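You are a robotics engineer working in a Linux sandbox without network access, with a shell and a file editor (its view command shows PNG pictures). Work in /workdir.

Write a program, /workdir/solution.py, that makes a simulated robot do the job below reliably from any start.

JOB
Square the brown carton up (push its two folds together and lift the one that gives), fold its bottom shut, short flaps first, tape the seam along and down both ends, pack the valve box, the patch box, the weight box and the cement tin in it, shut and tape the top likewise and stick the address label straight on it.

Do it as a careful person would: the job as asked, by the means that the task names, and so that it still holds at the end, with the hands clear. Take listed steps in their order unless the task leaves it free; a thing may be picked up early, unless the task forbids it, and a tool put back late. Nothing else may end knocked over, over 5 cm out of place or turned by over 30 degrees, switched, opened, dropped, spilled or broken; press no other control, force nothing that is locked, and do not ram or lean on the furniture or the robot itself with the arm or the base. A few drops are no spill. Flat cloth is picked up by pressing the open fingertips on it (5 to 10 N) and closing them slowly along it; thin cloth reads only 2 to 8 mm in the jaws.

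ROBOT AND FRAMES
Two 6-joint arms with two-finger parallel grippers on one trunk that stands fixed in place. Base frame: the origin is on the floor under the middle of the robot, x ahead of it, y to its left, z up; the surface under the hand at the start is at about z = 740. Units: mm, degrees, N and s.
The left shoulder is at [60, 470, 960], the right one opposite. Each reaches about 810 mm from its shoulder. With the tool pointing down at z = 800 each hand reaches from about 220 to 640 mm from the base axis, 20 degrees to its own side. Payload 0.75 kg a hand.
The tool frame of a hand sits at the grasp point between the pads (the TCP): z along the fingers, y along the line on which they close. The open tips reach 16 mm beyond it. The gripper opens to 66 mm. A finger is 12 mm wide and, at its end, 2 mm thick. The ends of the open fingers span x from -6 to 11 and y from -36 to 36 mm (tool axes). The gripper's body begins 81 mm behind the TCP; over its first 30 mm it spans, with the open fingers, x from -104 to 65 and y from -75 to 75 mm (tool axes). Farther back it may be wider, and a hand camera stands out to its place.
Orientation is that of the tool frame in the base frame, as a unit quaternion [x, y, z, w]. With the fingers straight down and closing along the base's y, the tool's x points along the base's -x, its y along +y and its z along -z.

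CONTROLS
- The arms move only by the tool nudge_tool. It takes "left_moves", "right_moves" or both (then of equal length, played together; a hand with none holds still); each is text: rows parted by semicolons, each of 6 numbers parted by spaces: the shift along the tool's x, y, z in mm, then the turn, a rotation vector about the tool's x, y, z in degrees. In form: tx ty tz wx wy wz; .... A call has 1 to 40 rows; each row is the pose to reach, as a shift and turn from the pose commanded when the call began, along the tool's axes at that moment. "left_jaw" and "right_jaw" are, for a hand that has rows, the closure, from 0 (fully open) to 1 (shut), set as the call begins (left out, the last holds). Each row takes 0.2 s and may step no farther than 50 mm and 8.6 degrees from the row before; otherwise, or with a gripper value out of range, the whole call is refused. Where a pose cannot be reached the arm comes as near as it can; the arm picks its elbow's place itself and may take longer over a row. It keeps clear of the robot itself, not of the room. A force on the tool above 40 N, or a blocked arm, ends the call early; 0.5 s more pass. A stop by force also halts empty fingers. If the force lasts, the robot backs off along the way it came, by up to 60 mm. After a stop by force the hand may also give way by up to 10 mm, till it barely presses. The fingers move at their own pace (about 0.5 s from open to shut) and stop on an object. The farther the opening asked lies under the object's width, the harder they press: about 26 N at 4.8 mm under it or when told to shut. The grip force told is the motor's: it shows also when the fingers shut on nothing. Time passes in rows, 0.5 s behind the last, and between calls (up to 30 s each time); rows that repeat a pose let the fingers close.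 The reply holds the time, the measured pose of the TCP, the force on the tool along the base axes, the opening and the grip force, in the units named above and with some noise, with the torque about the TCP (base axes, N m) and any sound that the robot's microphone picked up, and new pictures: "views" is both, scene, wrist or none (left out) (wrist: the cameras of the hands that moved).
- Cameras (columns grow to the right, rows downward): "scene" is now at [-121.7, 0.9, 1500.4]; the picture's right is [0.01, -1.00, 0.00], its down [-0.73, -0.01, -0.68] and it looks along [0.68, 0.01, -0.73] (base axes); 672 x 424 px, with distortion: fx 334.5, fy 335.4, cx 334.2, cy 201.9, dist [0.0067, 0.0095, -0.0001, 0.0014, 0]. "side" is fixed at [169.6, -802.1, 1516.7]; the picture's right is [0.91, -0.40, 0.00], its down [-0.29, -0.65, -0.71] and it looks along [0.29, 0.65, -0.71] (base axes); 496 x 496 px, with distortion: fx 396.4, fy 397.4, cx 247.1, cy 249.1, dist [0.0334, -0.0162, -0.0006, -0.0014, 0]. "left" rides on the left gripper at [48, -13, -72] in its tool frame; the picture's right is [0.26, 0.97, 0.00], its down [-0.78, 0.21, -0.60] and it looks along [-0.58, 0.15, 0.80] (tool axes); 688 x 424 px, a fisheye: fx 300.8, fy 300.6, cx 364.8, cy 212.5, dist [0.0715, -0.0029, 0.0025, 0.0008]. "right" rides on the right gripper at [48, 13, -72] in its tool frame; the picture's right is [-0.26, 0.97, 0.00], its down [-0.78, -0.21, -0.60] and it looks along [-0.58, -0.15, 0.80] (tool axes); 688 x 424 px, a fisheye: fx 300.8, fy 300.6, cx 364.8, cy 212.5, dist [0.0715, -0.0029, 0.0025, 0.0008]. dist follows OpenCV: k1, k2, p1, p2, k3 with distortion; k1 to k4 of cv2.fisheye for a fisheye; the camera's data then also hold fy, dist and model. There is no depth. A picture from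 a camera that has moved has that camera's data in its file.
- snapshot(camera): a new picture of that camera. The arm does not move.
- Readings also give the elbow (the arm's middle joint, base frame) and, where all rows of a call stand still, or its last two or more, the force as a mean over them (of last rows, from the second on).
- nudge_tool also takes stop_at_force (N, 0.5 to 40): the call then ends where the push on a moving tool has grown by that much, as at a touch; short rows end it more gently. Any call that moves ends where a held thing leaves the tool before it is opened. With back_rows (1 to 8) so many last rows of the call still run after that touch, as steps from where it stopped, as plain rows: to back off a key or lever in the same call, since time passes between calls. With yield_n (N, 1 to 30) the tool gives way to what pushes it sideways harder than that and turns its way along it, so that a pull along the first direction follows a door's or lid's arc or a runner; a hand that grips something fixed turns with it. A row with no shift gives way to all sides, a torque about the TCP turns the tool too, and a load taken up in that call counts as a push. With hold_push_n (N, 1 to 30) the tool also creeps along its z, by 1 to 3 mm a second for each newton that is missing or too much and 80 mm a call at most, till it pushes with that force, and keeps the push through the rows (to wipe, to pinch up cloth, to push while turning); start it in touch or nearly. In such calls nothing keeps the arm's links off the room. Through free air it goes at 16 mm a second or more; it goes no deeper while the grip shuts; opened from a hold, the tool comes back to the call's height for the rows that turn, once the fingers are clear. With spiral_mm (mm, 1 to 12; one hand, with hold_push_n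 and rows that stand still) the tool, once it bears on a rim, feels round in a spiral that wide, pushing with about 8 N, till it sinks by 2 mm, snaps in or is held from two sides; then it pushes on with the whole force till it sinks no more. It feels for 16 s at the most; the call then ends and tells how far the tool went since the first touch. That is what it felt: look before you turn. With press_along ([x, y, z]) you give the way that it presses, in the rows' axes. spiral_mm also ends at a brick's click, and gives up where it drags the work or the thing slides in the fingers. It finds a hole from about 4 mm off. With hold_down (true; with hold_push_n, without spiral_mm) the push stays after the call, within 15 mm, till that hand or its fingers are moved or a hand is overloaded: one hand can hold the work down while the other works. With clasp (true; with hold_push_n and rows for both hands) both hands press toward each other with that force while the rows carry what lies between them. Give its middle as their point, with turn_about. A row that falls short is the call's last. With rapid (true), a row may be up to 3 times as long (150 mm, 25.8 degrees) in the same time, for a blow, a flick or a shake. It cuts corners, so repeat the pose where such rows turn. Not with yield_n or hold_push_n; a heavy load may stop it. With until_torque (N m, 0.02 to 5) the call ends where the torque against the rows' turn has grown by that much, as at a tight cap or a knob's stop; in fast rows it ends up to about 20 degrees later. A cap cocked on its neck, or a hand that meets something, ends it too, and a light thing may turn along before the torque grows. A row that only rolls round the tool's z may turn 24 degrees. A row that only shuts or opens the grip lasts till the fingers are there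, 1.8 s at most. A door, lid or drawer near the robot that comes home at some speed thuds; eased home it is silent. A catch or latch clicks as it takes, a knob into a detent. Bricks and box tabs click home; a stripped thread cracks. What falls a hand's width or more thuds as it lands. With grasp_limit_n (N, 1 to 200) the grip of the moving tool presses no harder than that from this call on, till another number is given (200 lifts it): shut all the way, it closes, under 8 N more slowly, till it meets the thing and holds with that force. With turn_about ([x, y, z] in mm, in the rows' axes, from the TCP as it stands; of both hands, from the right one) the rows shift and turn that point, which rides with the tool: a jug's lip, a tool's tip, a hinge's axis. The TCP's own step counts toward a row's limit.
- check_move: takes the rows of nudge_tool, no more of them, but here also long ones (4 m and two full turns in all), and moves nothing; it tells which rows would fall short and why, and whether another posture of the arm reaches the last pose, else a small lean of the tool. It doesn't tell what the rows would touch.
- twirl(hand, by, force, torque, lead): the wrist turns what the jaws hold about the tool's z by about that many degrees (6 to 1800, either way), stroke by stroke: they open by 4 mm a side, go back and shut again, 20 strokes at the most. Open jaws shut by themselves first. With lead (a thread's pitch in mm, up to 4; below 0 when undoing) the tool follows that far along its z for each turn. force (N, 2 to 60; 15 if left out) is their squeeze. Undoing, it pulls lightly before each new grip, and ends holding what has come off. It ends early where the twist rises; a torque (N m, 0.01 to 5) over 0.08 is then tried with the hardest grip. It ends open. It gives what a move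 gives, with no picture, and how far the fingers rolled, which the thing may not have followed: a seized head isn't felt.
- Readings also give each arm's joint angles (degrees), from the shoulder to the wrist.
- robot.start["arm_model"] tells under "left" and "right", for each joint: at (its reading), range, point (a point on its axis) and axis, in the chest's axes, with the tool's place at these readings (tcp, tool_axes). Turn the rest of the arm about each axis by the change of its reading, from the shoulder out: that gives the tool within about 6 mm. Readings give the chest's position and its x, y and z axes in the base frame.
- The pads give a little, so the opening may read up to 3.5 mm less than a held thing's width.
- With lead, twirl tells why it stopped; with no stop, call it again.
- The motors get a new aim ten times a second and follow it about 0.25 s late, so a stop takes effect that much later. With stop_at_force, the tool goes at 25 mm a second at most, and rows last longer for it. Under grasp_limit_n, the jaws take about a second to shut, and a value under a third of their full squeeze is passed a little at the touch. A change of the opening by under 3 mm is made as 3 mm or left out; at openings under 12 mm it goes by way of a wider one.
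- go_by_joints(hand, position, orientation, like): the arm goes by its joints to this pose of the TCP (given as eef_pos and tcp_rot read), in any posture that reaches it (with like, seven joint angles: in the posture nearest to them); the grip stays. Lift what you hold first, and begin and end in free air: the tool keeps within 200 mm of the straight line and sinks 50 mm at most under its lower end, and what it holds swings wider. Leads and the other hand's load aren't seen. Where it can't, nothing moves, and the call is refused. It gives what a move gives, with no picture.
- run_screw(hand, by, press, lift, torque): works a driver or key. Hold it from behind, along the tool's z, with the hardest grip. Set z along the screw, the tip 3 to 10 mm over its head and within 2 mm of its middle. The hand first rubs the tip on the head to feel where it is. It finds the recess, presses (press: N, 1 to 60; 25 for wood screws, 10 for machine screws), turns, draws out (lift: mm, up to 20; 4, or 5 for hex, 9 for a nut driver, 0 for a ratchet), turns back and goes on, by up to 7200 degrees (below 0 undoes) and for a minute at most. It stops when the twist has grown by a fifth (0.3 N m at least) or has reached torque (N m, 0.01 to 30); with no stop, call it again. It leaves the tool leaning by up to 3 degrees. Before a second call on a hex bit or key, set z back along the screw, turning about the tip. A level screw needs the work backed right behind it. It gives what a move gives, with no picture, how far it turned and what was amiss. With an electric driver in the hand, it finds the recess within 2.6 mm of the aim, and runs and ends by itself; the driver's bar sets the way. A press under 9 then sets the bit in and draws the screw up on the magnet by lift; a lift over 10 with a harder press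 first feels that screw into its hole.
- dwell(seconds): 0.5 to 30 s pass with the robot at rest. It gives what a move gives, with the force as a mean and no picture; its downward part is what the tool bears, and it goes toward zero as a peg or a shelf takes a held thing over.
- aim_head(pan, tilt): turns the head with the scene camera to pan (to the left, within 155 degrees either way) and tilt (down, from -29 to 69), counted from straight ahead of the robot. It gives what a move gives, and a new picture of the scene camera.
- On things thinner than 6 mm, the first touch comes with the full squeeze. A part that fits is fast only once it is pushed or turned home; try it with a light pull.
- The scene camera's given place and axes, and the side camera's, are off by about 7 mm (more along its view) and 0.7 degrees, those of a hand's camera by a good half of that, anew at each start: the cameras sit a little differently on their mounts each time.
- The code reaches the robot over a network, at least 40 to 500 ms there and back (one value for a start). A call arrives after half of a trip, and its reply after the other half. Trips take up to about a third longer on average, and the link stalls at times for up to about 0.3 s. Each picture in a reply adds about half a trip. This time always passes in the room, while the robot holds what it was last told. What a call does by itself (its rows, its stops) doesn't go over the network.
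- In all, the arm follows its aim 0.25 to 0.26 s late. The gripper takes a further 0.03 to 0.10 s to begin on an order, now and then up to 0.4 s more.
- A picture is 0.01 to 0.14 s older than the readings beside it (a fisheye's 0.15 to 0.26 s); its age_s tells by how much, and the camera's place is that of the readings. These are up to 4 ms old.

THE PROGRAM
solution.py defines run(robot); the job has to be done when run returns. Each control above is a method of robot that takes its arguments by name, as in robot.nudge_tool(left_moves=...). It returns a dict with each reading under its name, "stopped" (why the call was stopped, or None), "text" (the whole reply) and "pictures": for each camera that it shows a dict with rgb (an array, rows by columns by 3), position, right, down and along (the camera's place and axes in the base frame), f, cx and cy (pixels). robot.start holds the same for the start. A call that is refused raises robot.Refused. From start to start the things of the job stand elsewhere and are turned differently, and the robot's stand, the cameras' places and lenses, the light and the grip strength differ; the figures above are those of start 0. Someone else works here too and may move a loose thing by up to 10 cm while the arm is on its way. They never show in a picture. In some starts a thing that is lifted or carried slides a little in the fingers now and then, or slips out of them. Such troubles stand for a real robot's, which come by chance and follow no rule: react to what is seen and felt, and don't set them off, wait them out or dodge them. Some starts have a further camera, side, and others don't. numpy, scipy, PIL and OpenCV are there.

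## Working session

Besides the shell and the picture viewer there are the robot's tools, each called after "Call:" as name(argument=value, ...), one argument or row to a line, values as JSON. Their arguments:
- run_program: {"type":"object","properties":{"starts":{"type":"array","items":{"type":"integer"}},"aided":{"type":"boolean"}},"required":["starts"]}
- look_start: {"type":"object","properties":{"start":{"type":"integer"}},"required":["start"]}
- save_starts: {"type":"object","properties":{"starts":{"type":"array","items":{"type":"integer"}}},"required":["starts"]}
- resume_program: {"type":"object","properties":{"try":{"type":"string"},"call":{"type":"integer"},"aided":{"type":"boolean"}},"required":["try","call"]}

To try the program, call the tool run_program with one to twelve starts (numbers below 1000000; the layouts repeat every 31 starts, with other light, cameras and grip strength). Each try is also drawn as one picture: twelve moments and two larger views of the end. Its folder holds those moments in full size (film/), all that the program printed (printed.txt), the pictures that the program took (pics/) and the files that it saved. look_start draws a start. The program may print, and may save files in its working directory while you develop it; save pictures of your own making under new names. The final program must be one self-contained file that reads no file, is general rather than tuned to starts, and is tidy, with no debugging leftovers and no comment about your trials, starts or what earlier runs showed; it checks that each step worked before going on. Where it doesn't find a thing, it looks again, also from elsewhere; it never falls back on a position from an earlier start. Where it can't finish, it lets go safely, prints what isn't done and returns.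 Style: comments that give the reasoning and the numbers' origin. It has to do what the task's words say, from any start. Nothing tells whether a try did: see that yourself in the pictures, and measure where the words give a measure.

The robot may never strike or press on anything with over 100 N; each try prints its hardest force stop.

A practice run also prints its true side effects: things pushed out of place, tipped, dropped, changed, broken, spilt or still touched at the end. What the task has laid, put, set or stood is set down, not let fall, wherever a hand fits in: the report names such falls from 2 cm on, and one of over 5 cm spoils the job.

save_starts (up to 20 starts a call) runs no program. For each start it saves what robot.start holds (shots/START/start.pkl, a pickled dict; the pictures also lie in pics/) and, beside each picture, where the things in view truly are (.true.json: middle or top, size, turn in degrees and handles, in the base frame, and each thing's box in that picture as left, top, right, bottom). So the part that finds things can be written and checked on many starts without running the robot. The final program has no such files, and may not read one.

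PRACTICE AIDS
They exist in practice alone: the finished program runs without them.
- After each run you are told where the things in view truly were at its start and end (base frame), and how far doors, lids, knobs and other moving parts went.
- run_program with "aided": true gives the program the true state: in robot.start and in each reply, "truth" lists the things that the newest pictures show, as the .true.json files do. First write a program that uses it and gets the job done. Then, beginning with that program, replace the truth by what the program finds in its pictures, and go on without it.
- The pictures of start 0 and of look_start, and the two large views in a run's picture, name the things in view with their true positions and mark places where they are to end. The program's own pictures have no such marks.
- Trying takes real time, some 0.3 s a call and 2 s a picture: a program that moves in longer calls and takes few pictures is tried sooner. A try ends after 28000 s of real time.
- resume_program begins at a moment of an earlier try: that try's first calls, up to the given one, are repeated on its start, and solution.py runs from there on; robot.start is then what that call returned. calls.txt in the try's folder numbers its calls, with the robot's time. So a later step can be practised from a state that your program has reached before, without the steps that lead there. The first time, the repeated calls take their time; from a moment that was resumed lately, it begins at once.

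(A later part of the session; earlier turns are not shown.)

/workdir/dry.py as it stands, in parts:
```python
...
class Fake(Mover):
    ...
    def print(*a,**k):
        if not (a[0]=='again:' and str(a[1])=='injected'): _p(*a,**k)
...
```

Call:
run_program(
  starts=[124,125,126,127,128,129],
)

```text
start 124: the program ran to its end; ended at 1327 s after 648 calls; force stops 0; side effects: none; picture: runs/150_start124/film.png
truly, at the start (base frame, mm): brown carton middle [440.0, -215.0, 742.0], turned -90.0 degrees; valve box middle [290.0, -31.0, 761.0], turned -102.0 degrees; brown carton inside top [395.0, -215.0, 828.0], turned -90.0 degrees; patch box middle [338.0, 147.0, 756.0], turned -21.0 degrees; weight box middle [435.0, 77.0, 757.0], turned 72.0 degrees; cement tin middle [445.0, 0.0, 766.0], turned -90.0 degrees; address label middle [555.0, 30.0, 815.0], turned -90.0 degrees; brown carton back wall middle [440.0, -385.0, 752.0], turned to 178.0 degrees (shut 90.0, open 0.0); brown carton back bottom flap middle [346.0, -385.0, 752.0], turned to 0.0 degrees (shut 90.0, open 0.0); brown carton back top flap middle [534.0, -385.0, 752.0], turned to 0.0 degrees (shut 90.0, open 0.0); label feeder middle [581.0, 30.0, 777.0], turned -90.0 degrees; brown carton front bottom flap middle [346.0, -215.0, 742.0], turned to 0.0 degrees (shut 90.0, open 0.0); spare tape roll middle [470.0, 250.0, 764.0], turned -90.0 degrees; brown carton left wall middle [440.0, -180.0, 749.0], turned to 2.0 degrees (shut 90.0, open 0.0); brown carton left bottom flap middle [350.0, -180.0, 749.0], turned to 0.0 degrees (shut 90.0, open 0.0); brown carton front top flap middle [534.0, -215.0, 742.0], turned to 0.0 degrees (shut 90.0, open 0.0)
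truly, at the end (base frame, mm): brown carton middle [469.0, -118.0, 792.0], turned -51.0 degrees; valve box middle [463.0, -199.0, 768.0], turned -55.0 degrees; brown carton inside top [401.0, -172.0, 748.0], turned -51.0 degrees; patch box middle [341.0, -169.0, 763.0], turned 125.0 degrees; weight box middle [397.0, -123.0, 764.0], turned 135.0 degrees; cement tin middle [402.0, -244.0, 773.0], turned -114.0 degrees; address label middle [437.0, -150.0, 845.0], turned -141.0 degrees; brown carton right top flap middle [451.0, -235.0, 839.0], turned to 90.0 degrees (shut 90.0, open 0.0); brown carton back top flap middle [369.0, -202.0, 843.0], turned to 90.1 degrees (shut 90.0, open 0.0); brown carton front top flap middle [435.0, -145.0, 843.0], turned to 90.3 degrees (shut 90.0, open 0.0); brown carton right wall middle [479.0, -269.0, 792.0], turned to 88.8 degrees (shut 90.0, open 0.0)
truly, parts that move: brown carton back wall turns from 90 (shut) to 0 (open) degrees: 178 at the start, 46.1 to 178 on the way, 91.2 at the end; brown carton back bottom flap turns from 90 (shut) to 0 (open) degrees: 0 at the start, -1.5 to 90.3 on the way, 90 at the end; brown carton back top flap turns from 90 (shut) to 0 (open) degrees: 0 at the start, -2.4 to 90.3 on the way, 90.1 at the end; brown carton front bottom flap turns from 90 (shut) to 0 (open) degrees: 0 at the start, -1.2 to 90.3 on the way, 90 at the end; brown carton left wall turns from 90 (shut) to 0 (open) degrees: 2 at the start, 2 to 133.9 on the way, 88.8 at the end; brown carton left bottom flap turns from 90 (shut) to 0 (open) degrees: 0 at the start, 0 to 110.6 on the way, 89.7 at the end; brown carton front top flap turns from 90 (shut) to 0 (open) degrees: 0 at the start, -1.7 to 90.3 on the way,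 90.3 at the end; brown carton left top flap turns from 90 (shut) to 0 (open) degrees: 0 at the start, 0 to 116.3 on the way, 90 at the end
Trying again, as the cement tin isn't in the jaws.
Done: the carton is packed, taped and labelled.

start 125: the program ran to its end; ended at 1331 s after 606 calls; force stops 0; side effects: none; picture: runs/150_start125/film.png
truly, at the start (base frame, mm): brown carton middle [442.0, -192.0, 742.0], turned -75.0 degrees; valve box middle [317.0, 270.0, 761.0], turned -166.0 degrees; brown carton inside top [399.0, -203.0, 828.0], turned -75.0 degrees; patch box middle [435.0, 121.0, 756.0], turned 165.0 degrees; weight box middle [407.0, 224.0, 757.0], turned -89.0 degrees; cement tin middle [361.0, 26.0, 766.0], turned -94.0 degrees; address label middle [566.0, 149.0, 815.0], turned -59.0 degrees; brown carton left bottom flap middle [346.0, -181.0, 749.0], turned to 0.0 degrees (shut 90.0, open 0.0); brown carton left wall middle [433.0, -158.0, 749.0], turned to 2.0 degrees (shut 90.0, open 0.0); brown carton front bottom flap middle [352.0, -216.0, 742.0], turned to 0.0 degrees (shut 90.0, open 0.0); brown carton left top flap middle [520.0, -134.0, 749.0], turned to 0.0 degrees (shut 90.0, open 0.0); label feeder middle [588.0, 162.0, 777.0], turned -59.0 degrees; brown carton front top flap middle [533.0, -167.0, 742.0], turned to 0.0 degrees (shut 90.0, open 0.0); spare tape roll middle [470.0, 350.0, 764.0], turned -90.0 degrees; brown carton back bottom flap middle [396.0, -380.0, 752.0], turned to 0.0 degrees (shut 90.0, open 0.0); brown carton back wall middle [486.0, -356.0, 752.0], turned to 178.0 degrees (shut 90.0, open 0.0)
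truly, at the end (base frame, mm): brown carton middle [463.0, -123.0, 792.0], turned -52.0 degrees; brown carton inside top [395.0, -177.0, 748.0], turned -52.0 degrees; patch box middle [337.0, -181.0, 763.0], turned 127.0 degrees; weight box middle [399.0, -125.0, 764.0], turned 130.0 degrees; cement tin middle [399.0, -247.0, 773.0], turned -134.0 degrees; address label middle [435.0, -154.0, 845.0], turned -141.0 degrees; brown carton right top flap middle [445.0, -241.0, 839.0], turned to 90.0 degrees (shut 90.0, open 0.0); brown carton back top flap middle [364.0, -207.0, 843.0], turned to 90.1 degrees (shut 90.0, open 0.0); brown carton front top flap middle [429.0, -150.0, 843.0], turned to 90.3 degrees (shut 90.0, open 0.0); brown carton right wall middle [472.0, -274.0, 792.0], turned to 88.4 degrees (shut 90.0, open 0.0)
truly, parts that move: brown carton left bottom flap turns from 90 (shut) to 0 (open) degrees: 0 at the start, 0 to 117.9 on the way, 89.7 at the end; brown carton left wall turns from 90 (shut) to 0 (open) degrees: 2 at the start, 2 to 135 on the way, 88.4 at the end; brown carton front bottom flap turns from 90 (shut) to 0 (open) degrees: 0 at the start, 0 to 90.3 on the way, 90 at the end; brown carton left top flap turns from 90 (shut) to 0 (open) degrees: 0 at the start, 0 to 120.4 on the way, 90 at the end; brown carton front top flap turns from 90 (shut) to 0 (open) degrees: 0 at the start, 0 to 90.3 on the way, 90.3 at the end; brown carton back bottom flap turns from 90 (shut) to 0 (open) degrees: 0 at the start, -1.7 to 90.3 on the way, 90 at the end; brown carton back wall turns from 90 (shut) to 0 (open) degrees: 178 at the start, 45 to 178 on the way, 91.6 at the end; brown carton back top flap turns from 90 (shut) to 0 (open)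 degrees: 0 at the start, 0 to 90.3 on the way, 90.1 at the end
Done: the carton is packed, taped and labelled.

start 126: the program ran to its end; ended at 1254 s after 633 calls; force stops 0; side effects: none; picture: runs/150_start126/film.png
truly, at the start (base frame, mm): valve box middle [321.0, 35.0, 761.0], turned 91.0 degrees; brown carton inside top [409.0, -172.0, 828.0], turned -82.0 degrees; patch box middle [338.0, 226.0, 756.0], turned -124.0 degrees; weight box middle [455.0, 152.0, 757.0], turned -18.0 degrees; cement tin middle [490.0, 10.0, 766.0], turned -89.0 degrees; address label middle [554.0, 140.0, 815.0], turned -92.0 degrees; brown carton back wall middle [477.0, -335.0, 752.0], turned to 178.0 degrees (shut 90.0, open 0.0); brown carton back bottom flap middle [384.0, -347.0, 752.0], turned to 0.0 degrees (shut 90.0, open 0.0); brown carton right wall middle [481.0, -370.0, 745.0], turned to 2.0 degrees (shut 90.0, open 0.0); brown carton right bottom flap middle [392.0, -382.0, 745.0], turned to -0.0 degrees (shut 90.0, open 0.0); brown carton back top flap middle [570.0, -322.0, 752.0], turned to 0.0 degrees (shut 90.0, open 0.0); brown carton front bottom flap middle [360.0, -179.0, 742.0], turned to 0.0 degrees (shut 90.0, open 0.0); brown carton left wall middle [449.0, -132.0, 749.0], turned to 2.0 degrees (shut 90.0, open 0.0); brown carton left bottom flap middle [360.0, -144.0, 749.0], turned to 0.0 degrees (shut 90.0, open 0.0); brown carton right top flap middle [570.0, -357.0, 745.0], turned to -0.0 degrees (shut 90.0, open 0.0); brown carton front top flap middle [546.0, -154.0, 742.0], turned to 0.0 degrees (shut 90.0, open 0.0)
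truly, at the end (base frame, mm): brown carton middle [466.0, -129.0, 792.0], turned -51.0 degrees; valve box middle [462.0, -204.0, 768.0], turned -54.0 degrees; brown carton inside top [399.0, -183.0, 748.0], turned -51.0 degrees; patch box middle [344.0, -185.0, 763.0], turned 126.0 degrees; weight box middle [411.0, -136.0, 763.0], turned -51.0 degrees; cement tin middle [400.0, -247.0, 773.0], turned -87.0 degrees; address label middle [435.0, -160.0, 845.0], turned -141.0 degrees; brown carton right top flap middle [448.0, -245.0, 839.0], turned to 90.0 degrees (shut 90.0, open 0.0); brown carton back top flap middle [365.0, -212.0, 843.0], turned to 90.2 degrees (shut 90.0, open 0.0); brown carton front top flap middle [433.0, -156.0, 843.0], turned to 90.3 degrees (shut 90.0, open 0.0); brown carton right wall middle [475.0, -279.0, 792.0], turned to 89.5 degrees (shut 90.0, open 0.0)
truly, parts that move: brown carton back wall turns from 90 (shut) to 0 (open) degrees: 178 at the start, 46.2 to 178 on the way, 90.5 at the end; brown carton back bottom flap turns from 90 (shut) to 0 (open) degrees: 0 at the start, -1.5 to 90.3 on the way, 90 at the end; brown carton right wall turns from 90 (shut) to 0 (open) degrees: 2 at the start, 2 to 133.8 on the way, 89.5 at the end; brown carton right bottom flap turns from 90 (shut) to 0 (open) degrees: -0 at the start, -0.1 to 120.5 on the way, 89.7 at the end; brown carton back top flap turns from 90 (shut) to 0 (open) degrees: 0 at the start, 0 to 90.3 on the way, 90.2 at the end; brown carton front bottom flap turns from 90 (shut) to 0 (open) degrees: 0 at the start, -1.5 to 90.3 on the way, 90 at the end; brown carton left wall turns from 90 (shut) to 0 (open) degrees: 2 at the start, 2 to 133.8 on the way, 89.5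 at the end; brown carton left bottom flap turns from 90 (shut) to 0 (open) degrees: 0 at the start, 0 to 114.3 on the way, 89.7 at the end
Done: the carton is packed, taped and labelled.

start 127: the program ran to its end; ended at 1353 s after 617 calls; force stops 0; side effects: none; picture: runs/150_start127/film.png
truly, at the start (base frame, mm): brown carton middle [413.0, -130.0, 742.0], turned -79.0 degrees; valve box middle [333.0, 51.0, 761.0], turned -160.0 degrees; brown carton inside top [369.0, -138.0, 828.0], turned -79.0 degrees; patch box middle [353.0, 274.0, 756.0], turned -58.0 degrees; weight box middle [472.0, 72.0, 757.0], turned -147.0 degrees; cement tin middle [344.0, 153.0, 766.0], turned 13.0 degrees; address label middle [579.0, 173.0, 815.0], turned -105.0 degrees; brown carton left bottom flap middle [318.0, -111.0, 749.0], turned to 0.0 degrees (shut 90.0, open 0.0); brown carton front bottom flap middle [321.0, -147.0, 742.0], turned to 0.0 degrees (shut 90.0, open 0.0); brown carton left wall middle [407.0, -95.0, 749.0], turned to 2.0 degrees (shut 90.0, open 0.0); brown carton left top flap middle [495.0, -79.0, 749.0], turned to 0.0 degrees (shut 90.0, open 0.0); brown carton front top flap middle [506.0, -113.0, 742.0], turned to 0.0 degrees (shut 90.0, open 0.0); brown carton back bottom flap middle [352.0, -314.0, 752.0], turned to 0.0 degrees (shut 90.0, open 0.0); brown carton back wall middle [444.0, -297.0, 752.0], turned to 178.0 degrees (shut 90.0, open 0.0); spare tape roll middle [470.0, 350.0, 764.0], turned -90.0 degrees; label feeder middle [604.0, 166.0, 777.0], turned -105.0 degrees
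truly, at the end (base frame, mm): brown carton middle [462.0, -132.0, 792.0], turned -52.0 degrees; valve box middle [465.0, -210.0, 768.0], turned 124.0 degrees; brown carton inside top [394.0, -186.0, 748.0], turned -52.0 degrees; weight box middle [402.0, -132.0, 764.0], turned -51.0 degrees; cement tin middle [402.0, -254.0, 773.0], turned -49.0 degrees; address label middle [434.0, -165.0, 845.0], turned -142.0 degrees; brown carton right top flap middle [443.0, -250.0, 839.0], turned to 90.0 degrees (shut 90.0, open 0.0); brown carton back top flap middle [362.0, -216.0, 843.0], turned to 90.1 degrees (shut 90.0, open 0.0); brown carton front top flap middle [428.0, -159.0, 843.0], turned to 90.3 degrees (shut 90.0, open 0.0); brown carton right wall middle [470.0, -283.0, 792.0], turned to 88.5 degrees (shut 90.0, open 0.0); brown carton left top flap middle [347.0, -125.0, 839.0], turned to 90.0 degrees (shut 90.0, open 0.0)
truly, parts that move: brown carton left bottom flap turns from 90 (shut) to 0 (open) degrees: 0 at the start, 0 to 118.1 on the way, 89.7 at the end; brown carton front bottom flap turns from 90 (shut) to 0 (open) degrees: 0 at the start, 0 to 90.3 on the way, 90 at the end; brown carton left wall turns from 90 (shut) to 0 (open) degrees: 2 at the start, 2 to 133.2 on the way, 88.5 at the end; brown carton left top flap turns from 90 (shut) to 0 (open) degrees: 0 at the start, 0 to 113.7 on the way, 90 at the end; brown carton front top flap turns from 90 (shut) to 0 (open) degrees: 0 at the start, -0.7 to 90.3 on the way, 90.3 at the end; brown carton back bottom flap turns from 90 (shut) to 0 (open) degrees: 0 at the start, -0.7 to 90.3 on the way, 90 at the end; brown carton back wall turns from 90 (shut) to 0 (open) degrees: 178 at the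 start, 46.8 to 178 on the way, 91.5 at the end; brown carton back top flap turns from 90 (shut) to 0 (open) degrees: 0 at the start, 0 to 90.3 on the way, 90.1 at the end
Done: the carton is packed, taped and labelled.

start 128: the program ran to its end; ended at 1264 s after 633 calls; force stops 3, the hardest at 40 N; side effects: none; picture: runs/150_start128/film.png
truly, at the start (base frame, mm): brown carton middle [471.0, -230.0, 742.0], turned -68.0 degrees; valve box middle [324.0, -5.0, 761.0], turned -23.0 degrees; brown carton inside top [430.0, -247.0, 828.0], turned -68.0 degrees; patch box middle [563.0, 131.0, 756.0], turned -5.0 degrees; weight box middle [349.0, 192.0, 757.0], turned 113.0 degrees; cement tin middle [453.0, 40.0, 766.0], turned 85.0 degrees; address label middle [570.0, 15.0, 815.0], turned -121.0 degrees; brown carton back bottom flap middle [448.0, -423.0, 752.0], turned to 0.0 degrees (shut 90.0, open 0.0); brown carton back wall middle [535.0, -388.0, 752.0], turned to 178.0 degrees (shut 90.0, open 0.0); brown carton front bottom flap middle [384.0, -265.0, 742.0], turned to 0.0 degrees (shut 90.0, open 0.0); brown carton left bottom flap middle [375.0, -231.0, 749.0], turned to 0.0 degrees (shut 90.0, open 0.0); brown carton back top flap middle [622.0, -353.0, 752.0], turned to 0.0 degrees (shut 90.0, open 0.0); brown carton left wall middle [458.0, -198.0, 749.0], turned to 2.0 degrees (shut 90.0, open 0.0); red tape gun middle [449.0, -626.0, 769.0], turned 19.0 degrees; brown carton front top flap middle [558.0, -195.0, 742.0], turned to 0.0 degrees (shut 90.0, open 0.0); brown carton left top flap middle [542.0, -164.0, 749.0], turned to 0.0 degrees (shut 90.0, open 0.0)
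truly, at the end (base frame, mm): brown carton middle [462.0, -138.0, 792.0], turned -50.0 degrees; valve box middle [458.0, -218.0, 768.0], turned -53.0 degrees; brown carton inside top [396.0, -194.0, 748.0], turned -50.0 degrees; patch box middle [338.0, -184.0, 763.0], turned -52.0 degrees; weight box middle [400.0, -146.0, 764.0], turned -49.0 degrees; cement tin middle [403.0, -263.0, 773.0], turned 137.0 degrees; address label middle [570.0, 15.0, 815.0], turned -121.0 degrees; brown carton back top flap middle [325.0, -246.0, 886.0], turned to -1.2 degrees (shut 90.0, open 0.0); brown carton right top flap middle [446.0, -251.0, 842.0], turned to 86.8 degrees (shut 90.0, open 0.0); brown carton front top flap middle [461.0, -138.0, 886.0], turned to 1.3 degrees (shut 90.0, open 0.0); brown carton right wall middle [472.0, -285.0, 792.0], turned to 92.1 degrees (shut 90.0, open 0.0)
truly, parts that move: brown carton back bottom flap turns from 90 (shut) to 0 (open) degrees: 0 at the start, -1 to 90.3 on the way, 90 at the end; brown carton back wall turns from 90 (shut) to 0 (open) degrees: 178 at the start, 47.5 to 178 on the way, 87.9 at the end; brown carton front bottom flap turns from 90 (shut) to 0 (open) degrees: 0 at the start, -2.4 to 90.3 on the way, 90 at the end; brown carton left bottom flap turns from 90 (shut) to 0 (open) degrees: 0 at the start, 0 to 107.8 on the way, 89.7 at the end; brown carton back top flap turns from 90 (shut) to 0 (open) degrees: 0 at the start, -1.3 to 3.5 on the way, -1.2 at the end; brown carton left wall turns from 90 (shut) to 0 (open) degrees: 2 at the start, 2 to 132.5 on the way, 92.1 at the end; brown carton front top flap turns from 90 (shut) to 0 (open) degrees: 0 at the start, -2.5 to 5.8 on the way, 1.3 at the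 end; brown carton left top flap turns from 90 (shut) to 0 (open) degrees: 0 at the start, 0 to 83.7 on the way, 44.7 at the end
Trying again, as a move was stopped in row 12 (left hand): the force on the tool passed its limit at 40 N (the readings are from after the stop); the commanded pose is now the measured one.
Trying again, as the flap isn't in the fingers.
Trying again, as a move was stopped in row 12 (left hand): the force on the tool passed its limit at 40 N (the readings are from after the stop); the commanded pose is now the measured one.
Trying again, as a move was stopped in row 12 (left hand): the force on the tool passed its limit at 40 N (the readings are from after the stop); the commanded pose is now the measured one.
Trying again, as the flap isn't in the fingers.
Stopped, as the flap isn't in the fingers. Not done: fold the top's long flaps; tape the top; put the gun back and check the top's tape; stick the label on; check the label.

start 129: the program ran to its end; ended at 1354 s after 625 calls; force stops 0; side effects: none; picture: runs/150_start129/film.png
truly, at the start (base frame, mm): brown carton middle [440.0, -115.0, 742.0], turned -90.0 degrees; valve box middle [324.0, 154.0, 761.0], turned 171.0 degrees; brown carton inside top [395.0, -115.0, 828.0], turned -90.0 degrees; patch box middle [458.0, 202.0, 756.0], turned -142.0 degrees; weight box middle [332.0, 277.0, 757.0], turned -118.0 degrees; cement tin middle [459.0, 62.0, 766.0], turned -36.0 degrees; address label middle [555.0, 130.0, 815.0], turned -90.0 degrees; brown carton front bottom flap middle [346.0, -115.0, 742.0], turned to 0.0 degrees (shut 90.0, open 0.0); brown carton left bottom flap middle [350.0, -80.0, 749.0], turned to 0.0 degrees (shut 90.0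, open 0.0); brown carton back bottom flap middle [346.0, -285.0, 752.0], turned to 0.0 degrees (shut 90.0, open 0.0); brown carton left wall middle [440.0, -80.0, 749.0], turned to 2.0 degrees (shut 90.0, open 0.0); brown carton back wall middle [440.0, -285.0, 752.0], turned to 178.0 degrees (shut 90.0, open 0.0); brown carton left top flap middle [530.0, -80.0, 749.0], turned to 0.0 degrees (shut 90.0, open 0.0); label feeder middle [581.0, 130.0, 777.0], turned -90.0 degrees; brown carton front top flap middle [534.0, -115.0, 742.0], turned to 0.0 degrees (shut 90.0, open 0.0); spare tape roll middle [470.0, 350.0, 764.0], turned -90.0 degrees
truly, at the end (base frame, mm): brown carton middle [488.0, -118.0, 792.0], turned -51.0 degrees; valve box middle [486.0, -191.0, 768.0], turned -52.0 degrees; brown carton inside top [420.0, -173.0, 748.0], turned -51.0 degrees; patch box middle [366.0, -167.0, 763.0], turned 130.0 degrees; weight box middle [427.0, -119.0, 764.0], turned 129.0 degrees; cement tin middle [427.0, -245.0, 773.0], turned -27.0 degrees; address label middle [459.0, -149.0, 845.0], turned -141.0 degrees; brown carton right top flap middle [470.0, -235.0, 839.0], turned to 90.0 degrees (shut 90.0, open 0.0); brown carton back top flap middle [388.0, -202.0, 843.0], turned to 90.1 degrees (shut 90.0, open 0.0); brown carton front top flap middle [454.0, -145.0, 843.0], turned to 90.3 degrees (shut 90.0, open 0.0); brown carton right wall middle [498.0, -268.0, 792.0], turned to 89.3 degrees (shut 90.0, open 0.0)
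truly, parts that move: brown carton front bottom flap turns from 90 (shut) to 0 (open) degrees: 0 at the start, 0 to 90.3 on the way, 90 at the end; brown carton left bottom flap turns from 90 (shut) to 0 (open) degrees: 0 at the start, 0 to 112.1 on the way, 89.7 at the end; brown carton back bottom flap turns from 90 (shut) to 0 (open) degrees: 0 at the start, -0.2 to 90.3 on the way, 90 at the end; brown carton left wall turns from 90 (shut) to 0 (open) degrees: 2 at the start, 2 to 133 on the way, 89.3 at the end; brown carton back wall turns from 90 (shut) to 0 (open) degrees: 178 at the start, 47 to 178 on the way, 90.7 at the end; brown carton left top flap turns from 90 (shut) to 0 (open) degrees: 0 at the start, 0 to 117.6 on the way, 90 at the end; brown carton front top flap turns from 90 (shut) to 0 (open) degrees: 0 at the start, -2 to 90.3 on the way, 90.3 at the end; brown carton back top flap turns from 90 (shut) to 0 (open) degrees: 0 at the start, 0 to 90.3 on the way, 90.1 at the end
Done: the carton is packed, taped and labelled.
```

```bash
cd /workdir; ls runs/150_start128 | head; tail -100 runs/150_start128/calls.txt | cut -c1-200; grep -n "def fold_long" src/*.py
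```

```text
calls.txt
film
film.png
pics
printed.txt
solution.py
534 1060.6 s nudge_tool
535 1065.2 s nudge_tool
536 1066.6 s nudge_tool
537 1067.8 s nudge_tool
538 1070.9 s nudge_tool
539 1072.1 s nudge_tool
540 1072.9 s nudge_tool
541 1073.7 s go_by_joints
542 1077.7 s nudge_tool
543 1078.5 s go_by_joints
544 1080.7 s nudge_tool
545 1080.8 s snapshot
546 1084.0 s nudge_tool
547 1084.7 s nudge_tool
548 1084.8 s snapshot
549 1087.5 s nudge_tool
550 1092.7 s nudge_tool
551 1094.1 s nudge_tool
552 1095.3 s nudge_tool
553 1096.3 s nudge_tool
554 1099.3 s nudge_tool
555 1100.5 s nudge_tool
556 1102.0 s nudge_tool
557 1103.6 s nudge_tool
558 1105.4 s nudge_tool
559 1108.2 s nudge_tool
560 1112.8 s nudge_tool
561 1114.2 s nudge_tool
562 1115.3 s nudge_tool
563 1118.5 s nudge_tool
564 1119.7 s nudge_tool
565 1120.5 s nudge_tool
566 1121.3 s go_by_joints
567 1125.3 s nudge_tool
568 1126.1 s go_by_joints
569 1128.0 s nudge_tool
570 1128.1 s snapshot
571 1131.3 s nudge_tool
572 1132.1 s nudge_tool
573 1132.1 s snapshot
574 1134.2 s nudge_tool
575 1140.7 s nudge_tool
576 1146.2 s nudge_tool
577 1147.5 s nudge_tool
578 1148.5 s nudge_tool
579 1150.1 s nudge_tool
580 1151.1 s nudge_tool
581 1152.1 s nudge_tool
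582 1153.7 s nudge_tool
583 1155.4 s nudge_tool
584 1157.2 s nudge_tool
585 1162.2 s nudge_tool
586 1165.2 s nudge_tool
587 1165.3 s snapshot
588 1169.6 s nudge_tool
589 1175.3 s nudge_tool
590 1176.5 s nudge_tool
591 1178.0 s nudge_tool
592 1179.8 s nudge_tool
593 1181.8 s nudge_tool
594 1183.4 s nudge_tool
595 1184.6 s nudge_tool
596 1188.0 s nudge_tool
597 1189.1 s nudge_tool
598 1189.9 s nudge_tool
599 1194.1 s nudge_tool
600 1196.3 s nudge_tool
601 1196.4 s snapshot
602 1199.5 s nudge_tool
603 1200.2 s nudge_tool
604 1200.3 s snapshot
605 1201.6 s nudge_tool
606 1208.2 s nudge_tool
607 1213.7 s nudge_tool
608 1215.2 s nudge_tool
609 1216.2 s nudge_tool
610 1217.8 s nudge_tool
611 1218.7 s nudge_tool
612 1219.7 s nudge_tool
613 1221.1 s nudge_tool
614 1222.7 s nudge_tool
615 1224.5 s nudge_tool
616 1229.5 s nudge_tool
617 1232.5 s nudge_tool
618 1232.5 s snapshot
619 1236.8 s nudge_tool
620 1242.5 s nudge_tool
621 1243.7 s nudge_tool
622 1245.2 s nudge_tool
623 1247.0 s nudge_tool
624 1249.0 s nudge_tool
625 1250.6 s nudge_tool
626 1251.8 s nudge_tool
627 1255.2 s nudge_tool
628 1257.3 s nudge_tool
629 1257.4 s snapshot
630 1258.7 s nudge_tool
631 1259.5 s nudge_tool
632 1263.7 s nudge_tool
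633 1264.5 s nudge_tool
src/g_job.py:560:    def fold_long(self, begun=False):
```

View /workdir/runs/150_start128/film.png

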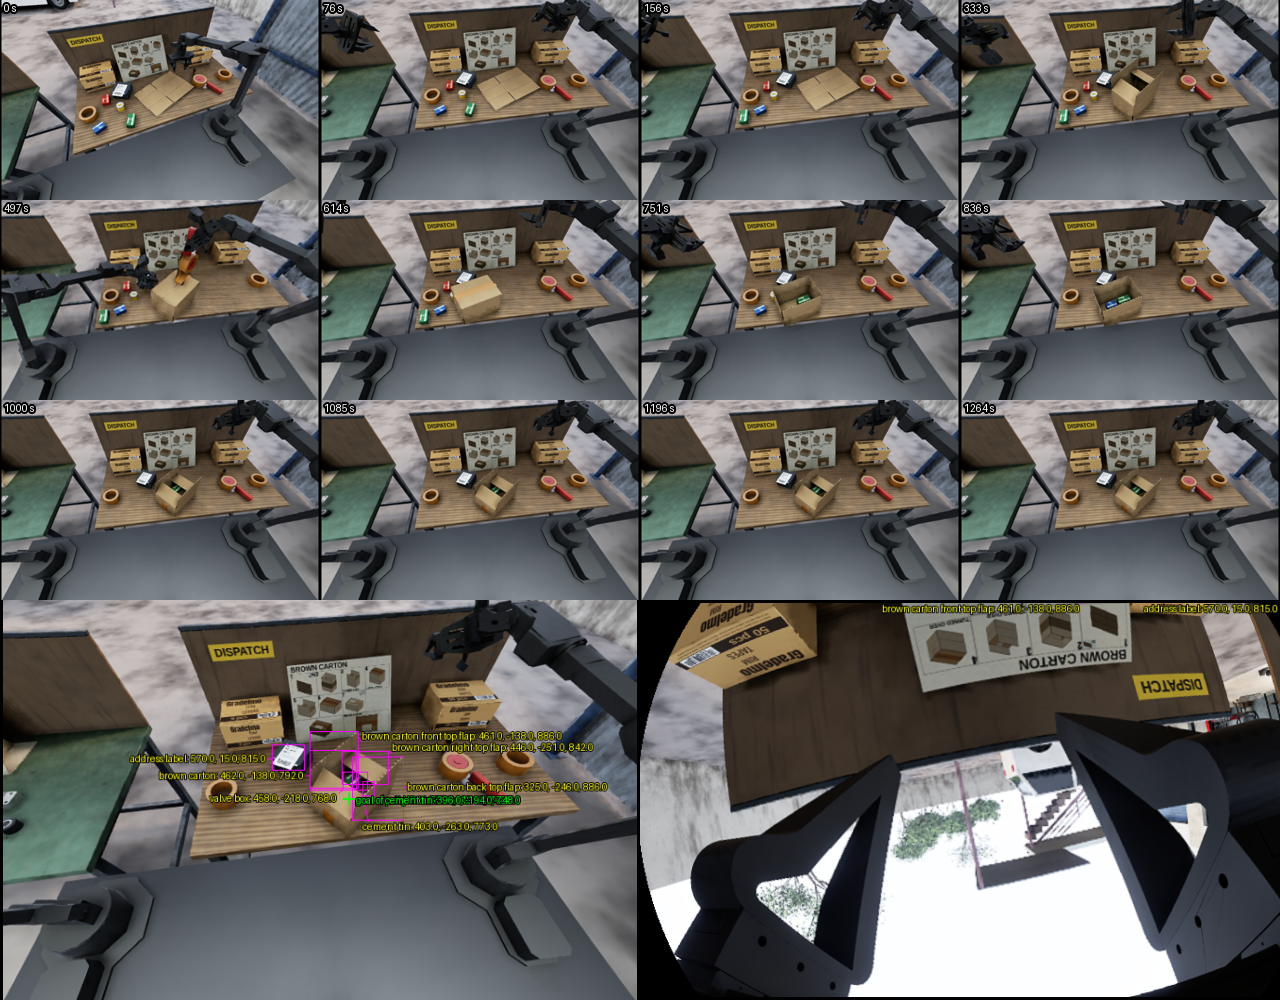

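```bash
cd /workdir; sed -n 452,627p src/g_job.py; ls runs/150_start128/pics | tail -32 | tr '\n' ' '; sed -n 470,534p runs/150_start128/calls.txt | awk '{printf "%s:%s:%s ", $1,$2,substr($4,1,4)}'
```

```text
            if -5 < skew < 10:
                return
            end = min(140, max(end, 110) - 0.8 * skew) if skew < 0 else 75
            path = [shearing(base, 90 + skew, out, skew > 0) for out in (40, 0)]
            for hand in (L, R):
                bot.travel(hand, [shifted(path[0][hand], 50 * Z), path[0][hand], shearing(lying_spot(self.flat), end, 0, skew > 0)[hand]])
            bot.move({hand: [step[hand] for step in path] for hand in (L, R)}, mm=15, jaws={L: OPEN, R: OPEN})
            self.bend(base, 90 + skew, end)
        raise Trouble("the carton won't stay square")

    def stands(self):
        self.bot.clear_off(L, R)
        view = self.bot.see()
        standing, lying = self.fit_standing(view, self.taping_spot, [UPRIGHT], 2)[1], self.fit_lying(view, [0])[1]
        log("stands %.2f lies %.2f" % (standing, lying))  # dev
        return standing > lying

    def stand_up(self):
        if not (self.again and self.stands()):
            if self.again:
                self.square_up()
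            self.tip_up()
            if not self.stands():
                raise Trouble("the carton has fallen back")
        self.top = self.taping_spot
        self.see_flaps(UPRIGHT, doubt=1)

    def pinch(self, hand):
        """The card reads over 2 mm in the jaws."""
        self.bot.grip({hand: 0}, grasp_limit_n=200)
        rep("pinch", [hand])  # dev
        if self.bot.arm[hand].width < 1:
            raise Trouble("the flap isn't in the fingers")

    def tip_up(self):
        bot = self.bot
        path = standing_path(self.top, self.taping_spot)
        bot.grip({R: 44}, 1)
        bot.travel(R, path)
        bot.settle(R)
        bot.move({R: path[1]}, mm=15)
        self.pinch(R)
        bot.move({R: path[2:-1]}, mm=12, deg=4, rest=2)
        kt("up"); rep("", [R])  # dev
        bot.grip({R: 30})
        bot.move({R: path[-1]}, mm=15)
        self.note_standing(self.taping_spot, FLAP)

    def note_standing(self, top, above):
        self.top = top
        self.room.solids["carton"] = [carton_solid(top, above)]

    def fit_standing(self, view, top, guesses, doubt):
        """guesses: for the upper flaps. The greater the doubt (0 to 2), the farther round top the carton is sought."""
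        reach, turn = ((18, 6), (42, 15), (108, 30))[doubt]
        # Once it is taped, it stays square.
        skews = ((0,), (0, -12), (0, -15, -30))[doubt * (self.gun_home is None)]
        guesses = [(*top[:2, 3], yaw_of(top), skew, *flaps) for flaps in guesses for skew in skews]
        return locate(view, standing_model(top[2, 3] - TABLE), guesses, (reach, reach), turn, (8, 8, 3, 3, 8, 8, 8, 8))

    def see_standing(self, *guesses, doubt=None):
        """Finds the standing carton again. Returns the angles of its upper flaps."""
        view = self.bot.see()
        x, support = self.fit_standing(view, self.top, guesses, 2 * bool(self.again) if doubt is None else doubt)
        log("standing", x, "%.2f" % support, carton_words())  # dev
        if support < 0.4 and doubt != 2:
            return self.see_standing(*guesses, doubt=2)
        if support < 0.4:
            raise Trouble("the carton isn't seen standing")
        top = level(*x[:3], self.top[2, 3])
        self.skew, self.shut = x[3], looks_shut(view, top)
        flaps = vec(*SHUT) if self.shut else x[4:]
        self.note_standing(top, FLAP * cos(np.abs(flaps).min()))
        return flaps

    def see_flaps(self, *guesses, doubt=None):
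        """As see_standing, with the hands clear. A carton that is off its place for folding and taping is put there;
        both arms reach across it, so there is little play to either side. After trouble, more reach is asked for."""
        self.bot.clear_off(L, R)
        flaps = self.see_standing(*guesses or (UPRIGHT, *HALF_FOLDED, SHUT), doubt=doubt)
        if (np.any(gap(self.top, self.taping_spot) > vec(30, 10)) or abs(self.top[1, 3] - self.taping_spot[1, 3]) > 17
                or shutting_ease(self.top) < 4 + 2 * self.again):
            self.slide_to(self.taping_spot, flaps)
        return flaps

    # ------------------------------------------------------------ folding

    def fold_short(self):
        """Both short flaps at once, so that the pushes cancel; far past level and held there, as they spring back."""
        bot = self.bot
        if self.again:
            self.see_flaps()
        if self.top[2, 3] > TABLE + ON_BOTTOM + 1:
            self.true_up()
        arcs = {hand: [pushing_short(self.top, hand, angle) for angle in range(0, 121, 10)] for hand in (L, R)}
        for hand in (L, R):
            bot.travel(hand, [pushing_short(self.top, hand, 0, 40)] + arcs[hand])
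        bot.grip({L: OPEN, R: OPEN}, 1)
        bot.settle(L, R)
        bot.move(arcs, mm=8)
        kt("short"); rep()  # dev
        bot.call("dwell", seconds=10)
        bot.move({hand: [pushing_short(self.top, hand, angle, off) for angle, off in ((100, 4), (80, 6), (50, 15), (20, 50))]
                  for hand in (L, R)}, mm=15)
        bot.clear_off(L, R)
        if self.see_standing(HALF_FOLDED[0])[:2].min() < 45:
            raise Trouble("the short flaps don't stay folded")

    def fold_long(self, begun=False):
        """The short flaps have to be level, or the long ones jam on them: the right fingers wedge them down.
        That is no longer needed once the far flap leans over them."""
        far = 0
        if begun or self.again:
            self.bot.back_off(L)
            flaps = self.see_flaps()
            # The head sees the far flap nearly edge-on; once both were folded, they have sprung back alike.
            # Past 40 degrees the lower of the open fingers would come too near the end wall.
            far = min(40, flaps[3] if flaps[3] > 25 else flaps[2] * (flaps[2] > 15))
            if not far and flaps[:2].min() < 45:
                self.fold_short()
        bot, top, right = self.bot, self.top, self.bot.arm[R]
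        bot.travel(R, [wedging(top, 120), wedging(top, -33), straddling(top, 0, 60), straddling(top, 90, 60), straddling(top, 90, -45)])
        bot.travel(L, [pinching(top, far, -45)] + [pinching(top, angle) for angle in (far, 55, 80)])
        bot.grip({L: OPEN, R: OPEN}, 1)
        if not far:
            bot.move({R: wedging(top, 45)})
            bot.settle(L, R)
            bot.move({R: wedging(top, -16)}, mm=6)
            # A little give in the jaws keeps the flaps' edges from snapping past level.
            bot.grip({R: right.width - 2.5}, 2)
            bot.move({R: wedging(top, -33)}, mm=4)
            kt("wedged"); rep("", [R])  # dev
        bot.move({L: pinching(top, far)}, mm=15)
        self.pinch(L)
        bot.move({L: [pinching(top, angle) for angle in np.linspace(far, 55, 12)]})
        kt("55"); rep()  # dev
        bot.grip({R: 10})
        bot.move({R: wedging(top, 110)}, mm=15)
        bot.move({L: [pinching(top, angle) for angle in range(60, 81, 5)]})
        kt("80"); rep("", [L])  # dev
        # The near flap is pushed close to the left hand, which keeps the carton from sliding and turning.
        beside = straddling(top, 0, 60, 28)
        bot.move({R: [shifted(beside, 56 * Z), beside]}, mm=20, deg=8, jaws={R: OPEN})
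        bot.move({R: [straddling(top, angle, 60) for angle in range(0, 81, 10)]}, mm=6)
        kt("near"); rep()  # dev
        bot.call("dwell", seconds=5)
        bot.move({R: [straddling(top, 60, 60, 3), straddling(top, 40, 60, 14), straddling(top, 30, 60, 24), straddling(top, 30, -45, 24)]}, mm=15)
        kt("over"); rep("", [R])  # dev
        bot.move({R: [straddling(top, angle, -45) for angle in (40, 50, 60, 68)]}, mm=6)
        bot.move({L: pinching(top, 66)}, deg=4)
        bot.grip({L: 22})
        kt("hand over"); rep()  # dev
        bot.move({L: [pinching(top, 66, -18), shifted(pinching(top, 66, -30), 50 * Z)]}, mm=12)
        bot.move({R: [straddling(top, 80, -45), straddling(top, 90, -45), straddling(top, 90, -45, -10)]}, mm=5, rest=2)
        kt("shut"); rep("", [R])  # dev
        self.note_standing(top, 2)
        self.hold_shut()
        kt("held"); rep()  # dev
        bot.shift({R: 70 * Z}, mm=12)
        if not self.holding_shut():
            raise Trouble("the long flaps don't lie flat")

    def hold_shut(self):
        bot = self.bot
        bot.grip({L: OPEN}, 1)
        bot.travel(L, [holding_seam(self.top, 50), holding_seam(self.top, -55)])
        bot.settle(L)
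        bot.move({L: holding_seam(self.top, -30)}, mm=8, rest=2)

    def holding_shut(self):
        """Whether the left fingertips are on the seam, no higher than flaps that lie flat would let them be."""
        if self.top is None:
            return False
        x, y, z = at(inv(self.top) @ self.bot.arm[L].pose, TIP * Z)
        log("seam hold", vec(x, y, z))  # dev
        return abs(x) < 20 and abs(y - 20) < 30 and -12 < z < 14
482_scene.json 482_scene.png 498_scene.json 498_scene.png 508_scene.json 508_scene.png 530_scene.json 530_scene.png 544_scene.json 544_scene.png 547_scene.json 547_scene.png 561_scene.json 561_scene.png 583_scene.json 583_scene.png 586_scene.json 586_scene.png 608_scene.json 608_scene.png 611_scene.json 611_scene.png 625_scene.json 625_scene.png 639_scene.json 639_scene.png 642_scene.json 642_scene.png 656_scene.json 656_scene.png 667_scene.json 667_scene.png 470:920.5:snap 471:924.3:nudg 472:932.7:nudg 473:933.5:nudg 474:934.6:nudg 475:935.8:nudg 476:938.6:nudg 477:940.3:nudg 478:941.9:nudg 479:943.5:nudg 480:945.2:nudg 481:948.2:nudg 482:952.8:nudg 483:954.3:nudg 484:955.5:nudg 485:958.7:nudg 486:959.8:nudg 487:960.6:nudg 488:961.4:go_b 489:965.4:nudg 490:966.2:go_b 491:968.2:nudg 492:968.3:snap 493:973.0:nudg 494:978.0:nudg 495:979.9:nudg 496:981.5:nudg 497:983.2:nudg 498:985.2:nudg 499:986.8:nudg 500:988.0:nudg 501:991.4:nudg 502:992.5:nudg 503:993.3:nudg 504:997.5:nudg 505:999.7:nudg 506:999.8:snap 507:1002.8:nudg 508:1003.6:nudg 509:1003.7:snap 510:1004.9:nudg 511:1011.6:nudg 512:1016.9:nudg 513:1018.3:nudg 514:1019.3:nudg 515:1020.9:nudg 516:1021.9:nudg 517:1022.8:nudg 518:1024.4:nudg 519:1026.1:nudg 520:1027.9:nudg 521:1032.9:nudg 522:1035.9:nudg 523:1036.0:snap 524:1040.2:nudg 525:1045.2:nudg 526:1046.4:nudg 527:1047.6:nudg 528:1048.6:nudg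 529:1051.4:nudg 530:1052.3:nudg 531:1054.4:nudg 532:1056.1:nudg 533:1057.7:nudg 534:1060.6:nudg 
```

```bash
cd /workdir; sed -n 1,104p src/f_moves.py; sed -n '/    def attempt/,/    def /p' src/*.py | head -60
```

```text
# ---------------------------------------------------------------- the hands' poses for each step
# flat is the frame on the bench under the flat carton's left fold; top is that of the opened carton (see tube).

def flat_balls(flat):
    return points_as_balls(dots(flat_model((*flat[:2, 3], yaw_of(flat)))[0][:4], [12, 18, 12, 18])[0] - 4 * Z, 6)


def carton_balls(top, depth, above):
    """The carton's walls, from depth under the frame to above over it."""
    rim = [(x, y) for x in np.linspace(-84, 84, 7) for y in np.linspace(-119, 119, 9) if abs(x) == 84 or abs(y) == 119]
    return placed(top, np.array([(x, y, z, 6) for x, y in rim for z in np.linspace(6 - depth, above - 6, 8)]))


def on_flat(point, height):
    """The right hand's shut fingertips on the flat carton; steep, so that the pads are on the card."""
    return tips((*point[:2], TABLE + 13 + height), lean(12, Y), Y)


def dragged(flat, point, shift):
    """The flat carton's frames as a fingertip drags it: it swings in behind the finger like a trailer.

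    Its friction acts as if spread 135 mm round a point 185 mm from the left fold (from drags at nine points)."""
    frames, count = [flat], math.ceil(norm(shift) / 15)
    for k in range(count):
        lever = point + shift * k / count - at(frames[-1], (0, -185, 0))
        turn = math.degrees(np.cross(lever, shift / count)[2] / (135 ** 2 + lever @ lever))
        frames.append(pose(point + shift * (k + 1) / count, rot(Z, turn)) @ pose(-point - shift * k / count) @ frames[-1])
    return frames


def at_left_fold(flat, out, height, slant=22):
    return flat @ tips((0, out, height), lean(slant, -Y), -Y)


def at_right_fold(flat, out, height):
    return flat @ tips((0, -FLAT_LONG - out, height), lean(25, Y), Y)


def raising(flat, angle):
    """The right fingers carry the raised fold round its wall's lower hinge.

    Only a push toward the other fold opens the carton without tipping it, so the fingers come upright and take the
    fold on their sides. They aim some way into it, as the arm gives 1 mm for each newton."""
    along = lean(np.interp(angle, (15, 40, 60), (25, 0, -8)), Y)
    fold = vec(0, -241 - 170 * cos(angle) + np.interp(angle, (15, 40, 90), (19, 9, 3)), 5 + 170 * sin(angle))
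    return flat @ tips(fold + np.interp(angle, (40, 80), (2, 14)) * along, along, Y)


def shearing(base, angle, out=0, back=False):
    """One hand's tips low on one wall, the other's high on the other: the pair bends the lying carton over.
    base is the frame under the middle of the wall that it lies on."""
    left, right = (150, 85) if back else (90, 155)
    return {L: base @ tips((0, 120 + out - left * cos(angle), 2 + left * sin(angle)), lean(72, -Y), -Y),
            R: base @ tips((0, -120 - out - right * cos(angle), 2 + right * sin(angle)), lean(65 if back else 10, Y), Y)}


def lying_spot(flat):
    """The carton is let slide to the right as it is bent over, so that the left hand needs no more room."""
    return flat @ pose(-170 * Y)


def squaring_paths(flat):
    bent = [shearing(flat @ pose(-120 * Y), 90), shearing(lying_spot(flat), 135), shearing(lying_spot(flat), 85, 30)]
    return {L: [at_left_fold(flat, 10, 70), at_left_fold(flat, 10, 6), at_left_fold(flat, 2, 9, 50)] + [b[L] for b in bent],
            R: [at_right_fold(flat, 14, 70), at_right_fold(flat, 14, 7)] + [raising(flat, a) for a in (20, 40, 60, 90)] + [b[R] for b in bent]}


def on_long_flap(side, angle, radius, along, off=0.0):
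    return vec(side * (HALF_SHORT - radius * sin(angle) + off * cos(angle)), along, radius * cos(angle) + off * sin(angle))


def pushing_short(top, hand, angle, off=3.5):
    """Both open fingertips on the outside of the short flap at that hand's end, 60 mm from its hinge."""
    side = -MIRROR[hand]
    point = (0, side * (HALF_LONG - 60 * sin(angle) + off * cos(angle)), 60 * cos(angle) + off * sin(angle) - SHORT_DROP)
    return top @ tips(point, lean(35, -side * Y), side * Y)


def wedging(top, height):
    """The right hand's open fingers between the short flaps' edges. The lean lifts its mount over the far long flap."""
    return top @ tips((5, 0, height), lean(10, X), X)


def pinching(top, angle, depth=22):
    """The left hand takes the far long flap by its left edge, so that a roll of the wrist folds it."""
    return top @ tips(on_long_flap(1, angle, 66, 120 - depth), -Y, vec(-sin(angle), 0, cos(angle)))


def straddling(top, angle, along, off=-1.0):
    """The right hand's open fingers lie across the seam: one tip folds the near long flap, the other ends on the far one."""
    return top @ tips(on_long_flap(-1, angle, HALF_SHORT - OPEN / 2, along, off) + OPEN / 2 * X, lean(10, Y), -Y)


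def holding_seam(top, height):
    """The left hand's open fingers, one on each long flap; it leans far over to leave the gun room."""
    return top @ tips((0, 20, height), lean(50, -Y), -Z)


def holding_aside(top, height):
    """The left hand's shut fingers on the far long flap, near its hinge and clear of the gun's way."""
    return top @ tips((66, 68, height), lean(60, vec(-1, -1.2, 0)), Z)

    def attempt(self, step, count=6):
        """Each step begins from how things are, so after trouble it can be done again."""
        for k in range(count):
            self.again = k
            try:
                if self.again:
                    self.recover()
                return step()
            except Trouble as trouble:
                print("again:", trouble, [(f.name, f.lineno) for f in traceback.extract_tb(trouble.__traceback__)][1:4])  # dev
                if k == count - 1:
                    raise
                print(f"Trying again, as {trouble}.")

    def recover(self):
```

```bash
cd /workdir; cat > solution.py <<'E'
import numpy as np
from PIL import Image
def run(robot):
    s = robot.start
    print(s["text"][:1500])
    for cam in ("scene", "left", "right", "side"):
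        try:
            r = robot.snapshot(camera=cam)
            for t in r.get("truth", []):
                if "top flap" in t["name"] or "inside" in t["name"] or "feeder" in t["name"]: print(cam, {k: v for k, v in t.items() if k != "box"})
        except Exception as e: print(cam, e)
E
grep -n "taping_spot *=" src/*.py; grep -n "def shutting_ease" -A12 src/*.py
```

```text
src/g_job.py:25:        self.squaring_spot = self.taping_spot = self.packing_spot = self.sweep = None
src/g_job.py:169:        self.taping_spot = level(max(378, front + 95), -182, 38.5, TABLE + ON_FLAPS)
src/h_job.py:405:        self.taping_spot = level(max(400, self.taping_spot[0, 3]), self.taping_spot[1, 3], 40, TABLE + ON_BOTTOM)
src/f_moves.py:128:def shutting_ease(top):
src/f_moves.py-129-    """The joint slack where folding and taping stretch the arms the most."""
src/f_moves.py-130-    folding = [ease(hand, [pushing_short(top, hand, 0, 40), pushing_short(top, hand, 120)]) for hand in (L, R)]
src/f_moves.py-131-    return min(*folding, ease(L, [holding_seam(top, 50), holding_seam(top, -55)]), ease(R, taping_path(top), 1))
src/f_moves.py-132-
src/f_moves.py-133-
src/f_moves.py-134-def gun_path(gun):
src/f_moves.py-135-    """Look, approach, grip and lift. The jaws may come a little askew, to keep the wrist's roll off its end."""
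src/f_moves.py-136-    def path(twist):
src/f_moves.py-137-        tool = gun @ on_handle(12, twist)
src/f_moves.py-138-        return [shifted(tool, gun[:3, :3] @ (60, 10, 150)), backed(tool, 60), tool, shifted(tool, 170 * Z)]
src/f_moves.py-139-    return max(map(path, (0, 4, -4, 8, -8, 12, -12)), key=lambda poses: min(8, ease(R, poses, 1)))
src/f_moves.py-140-
```

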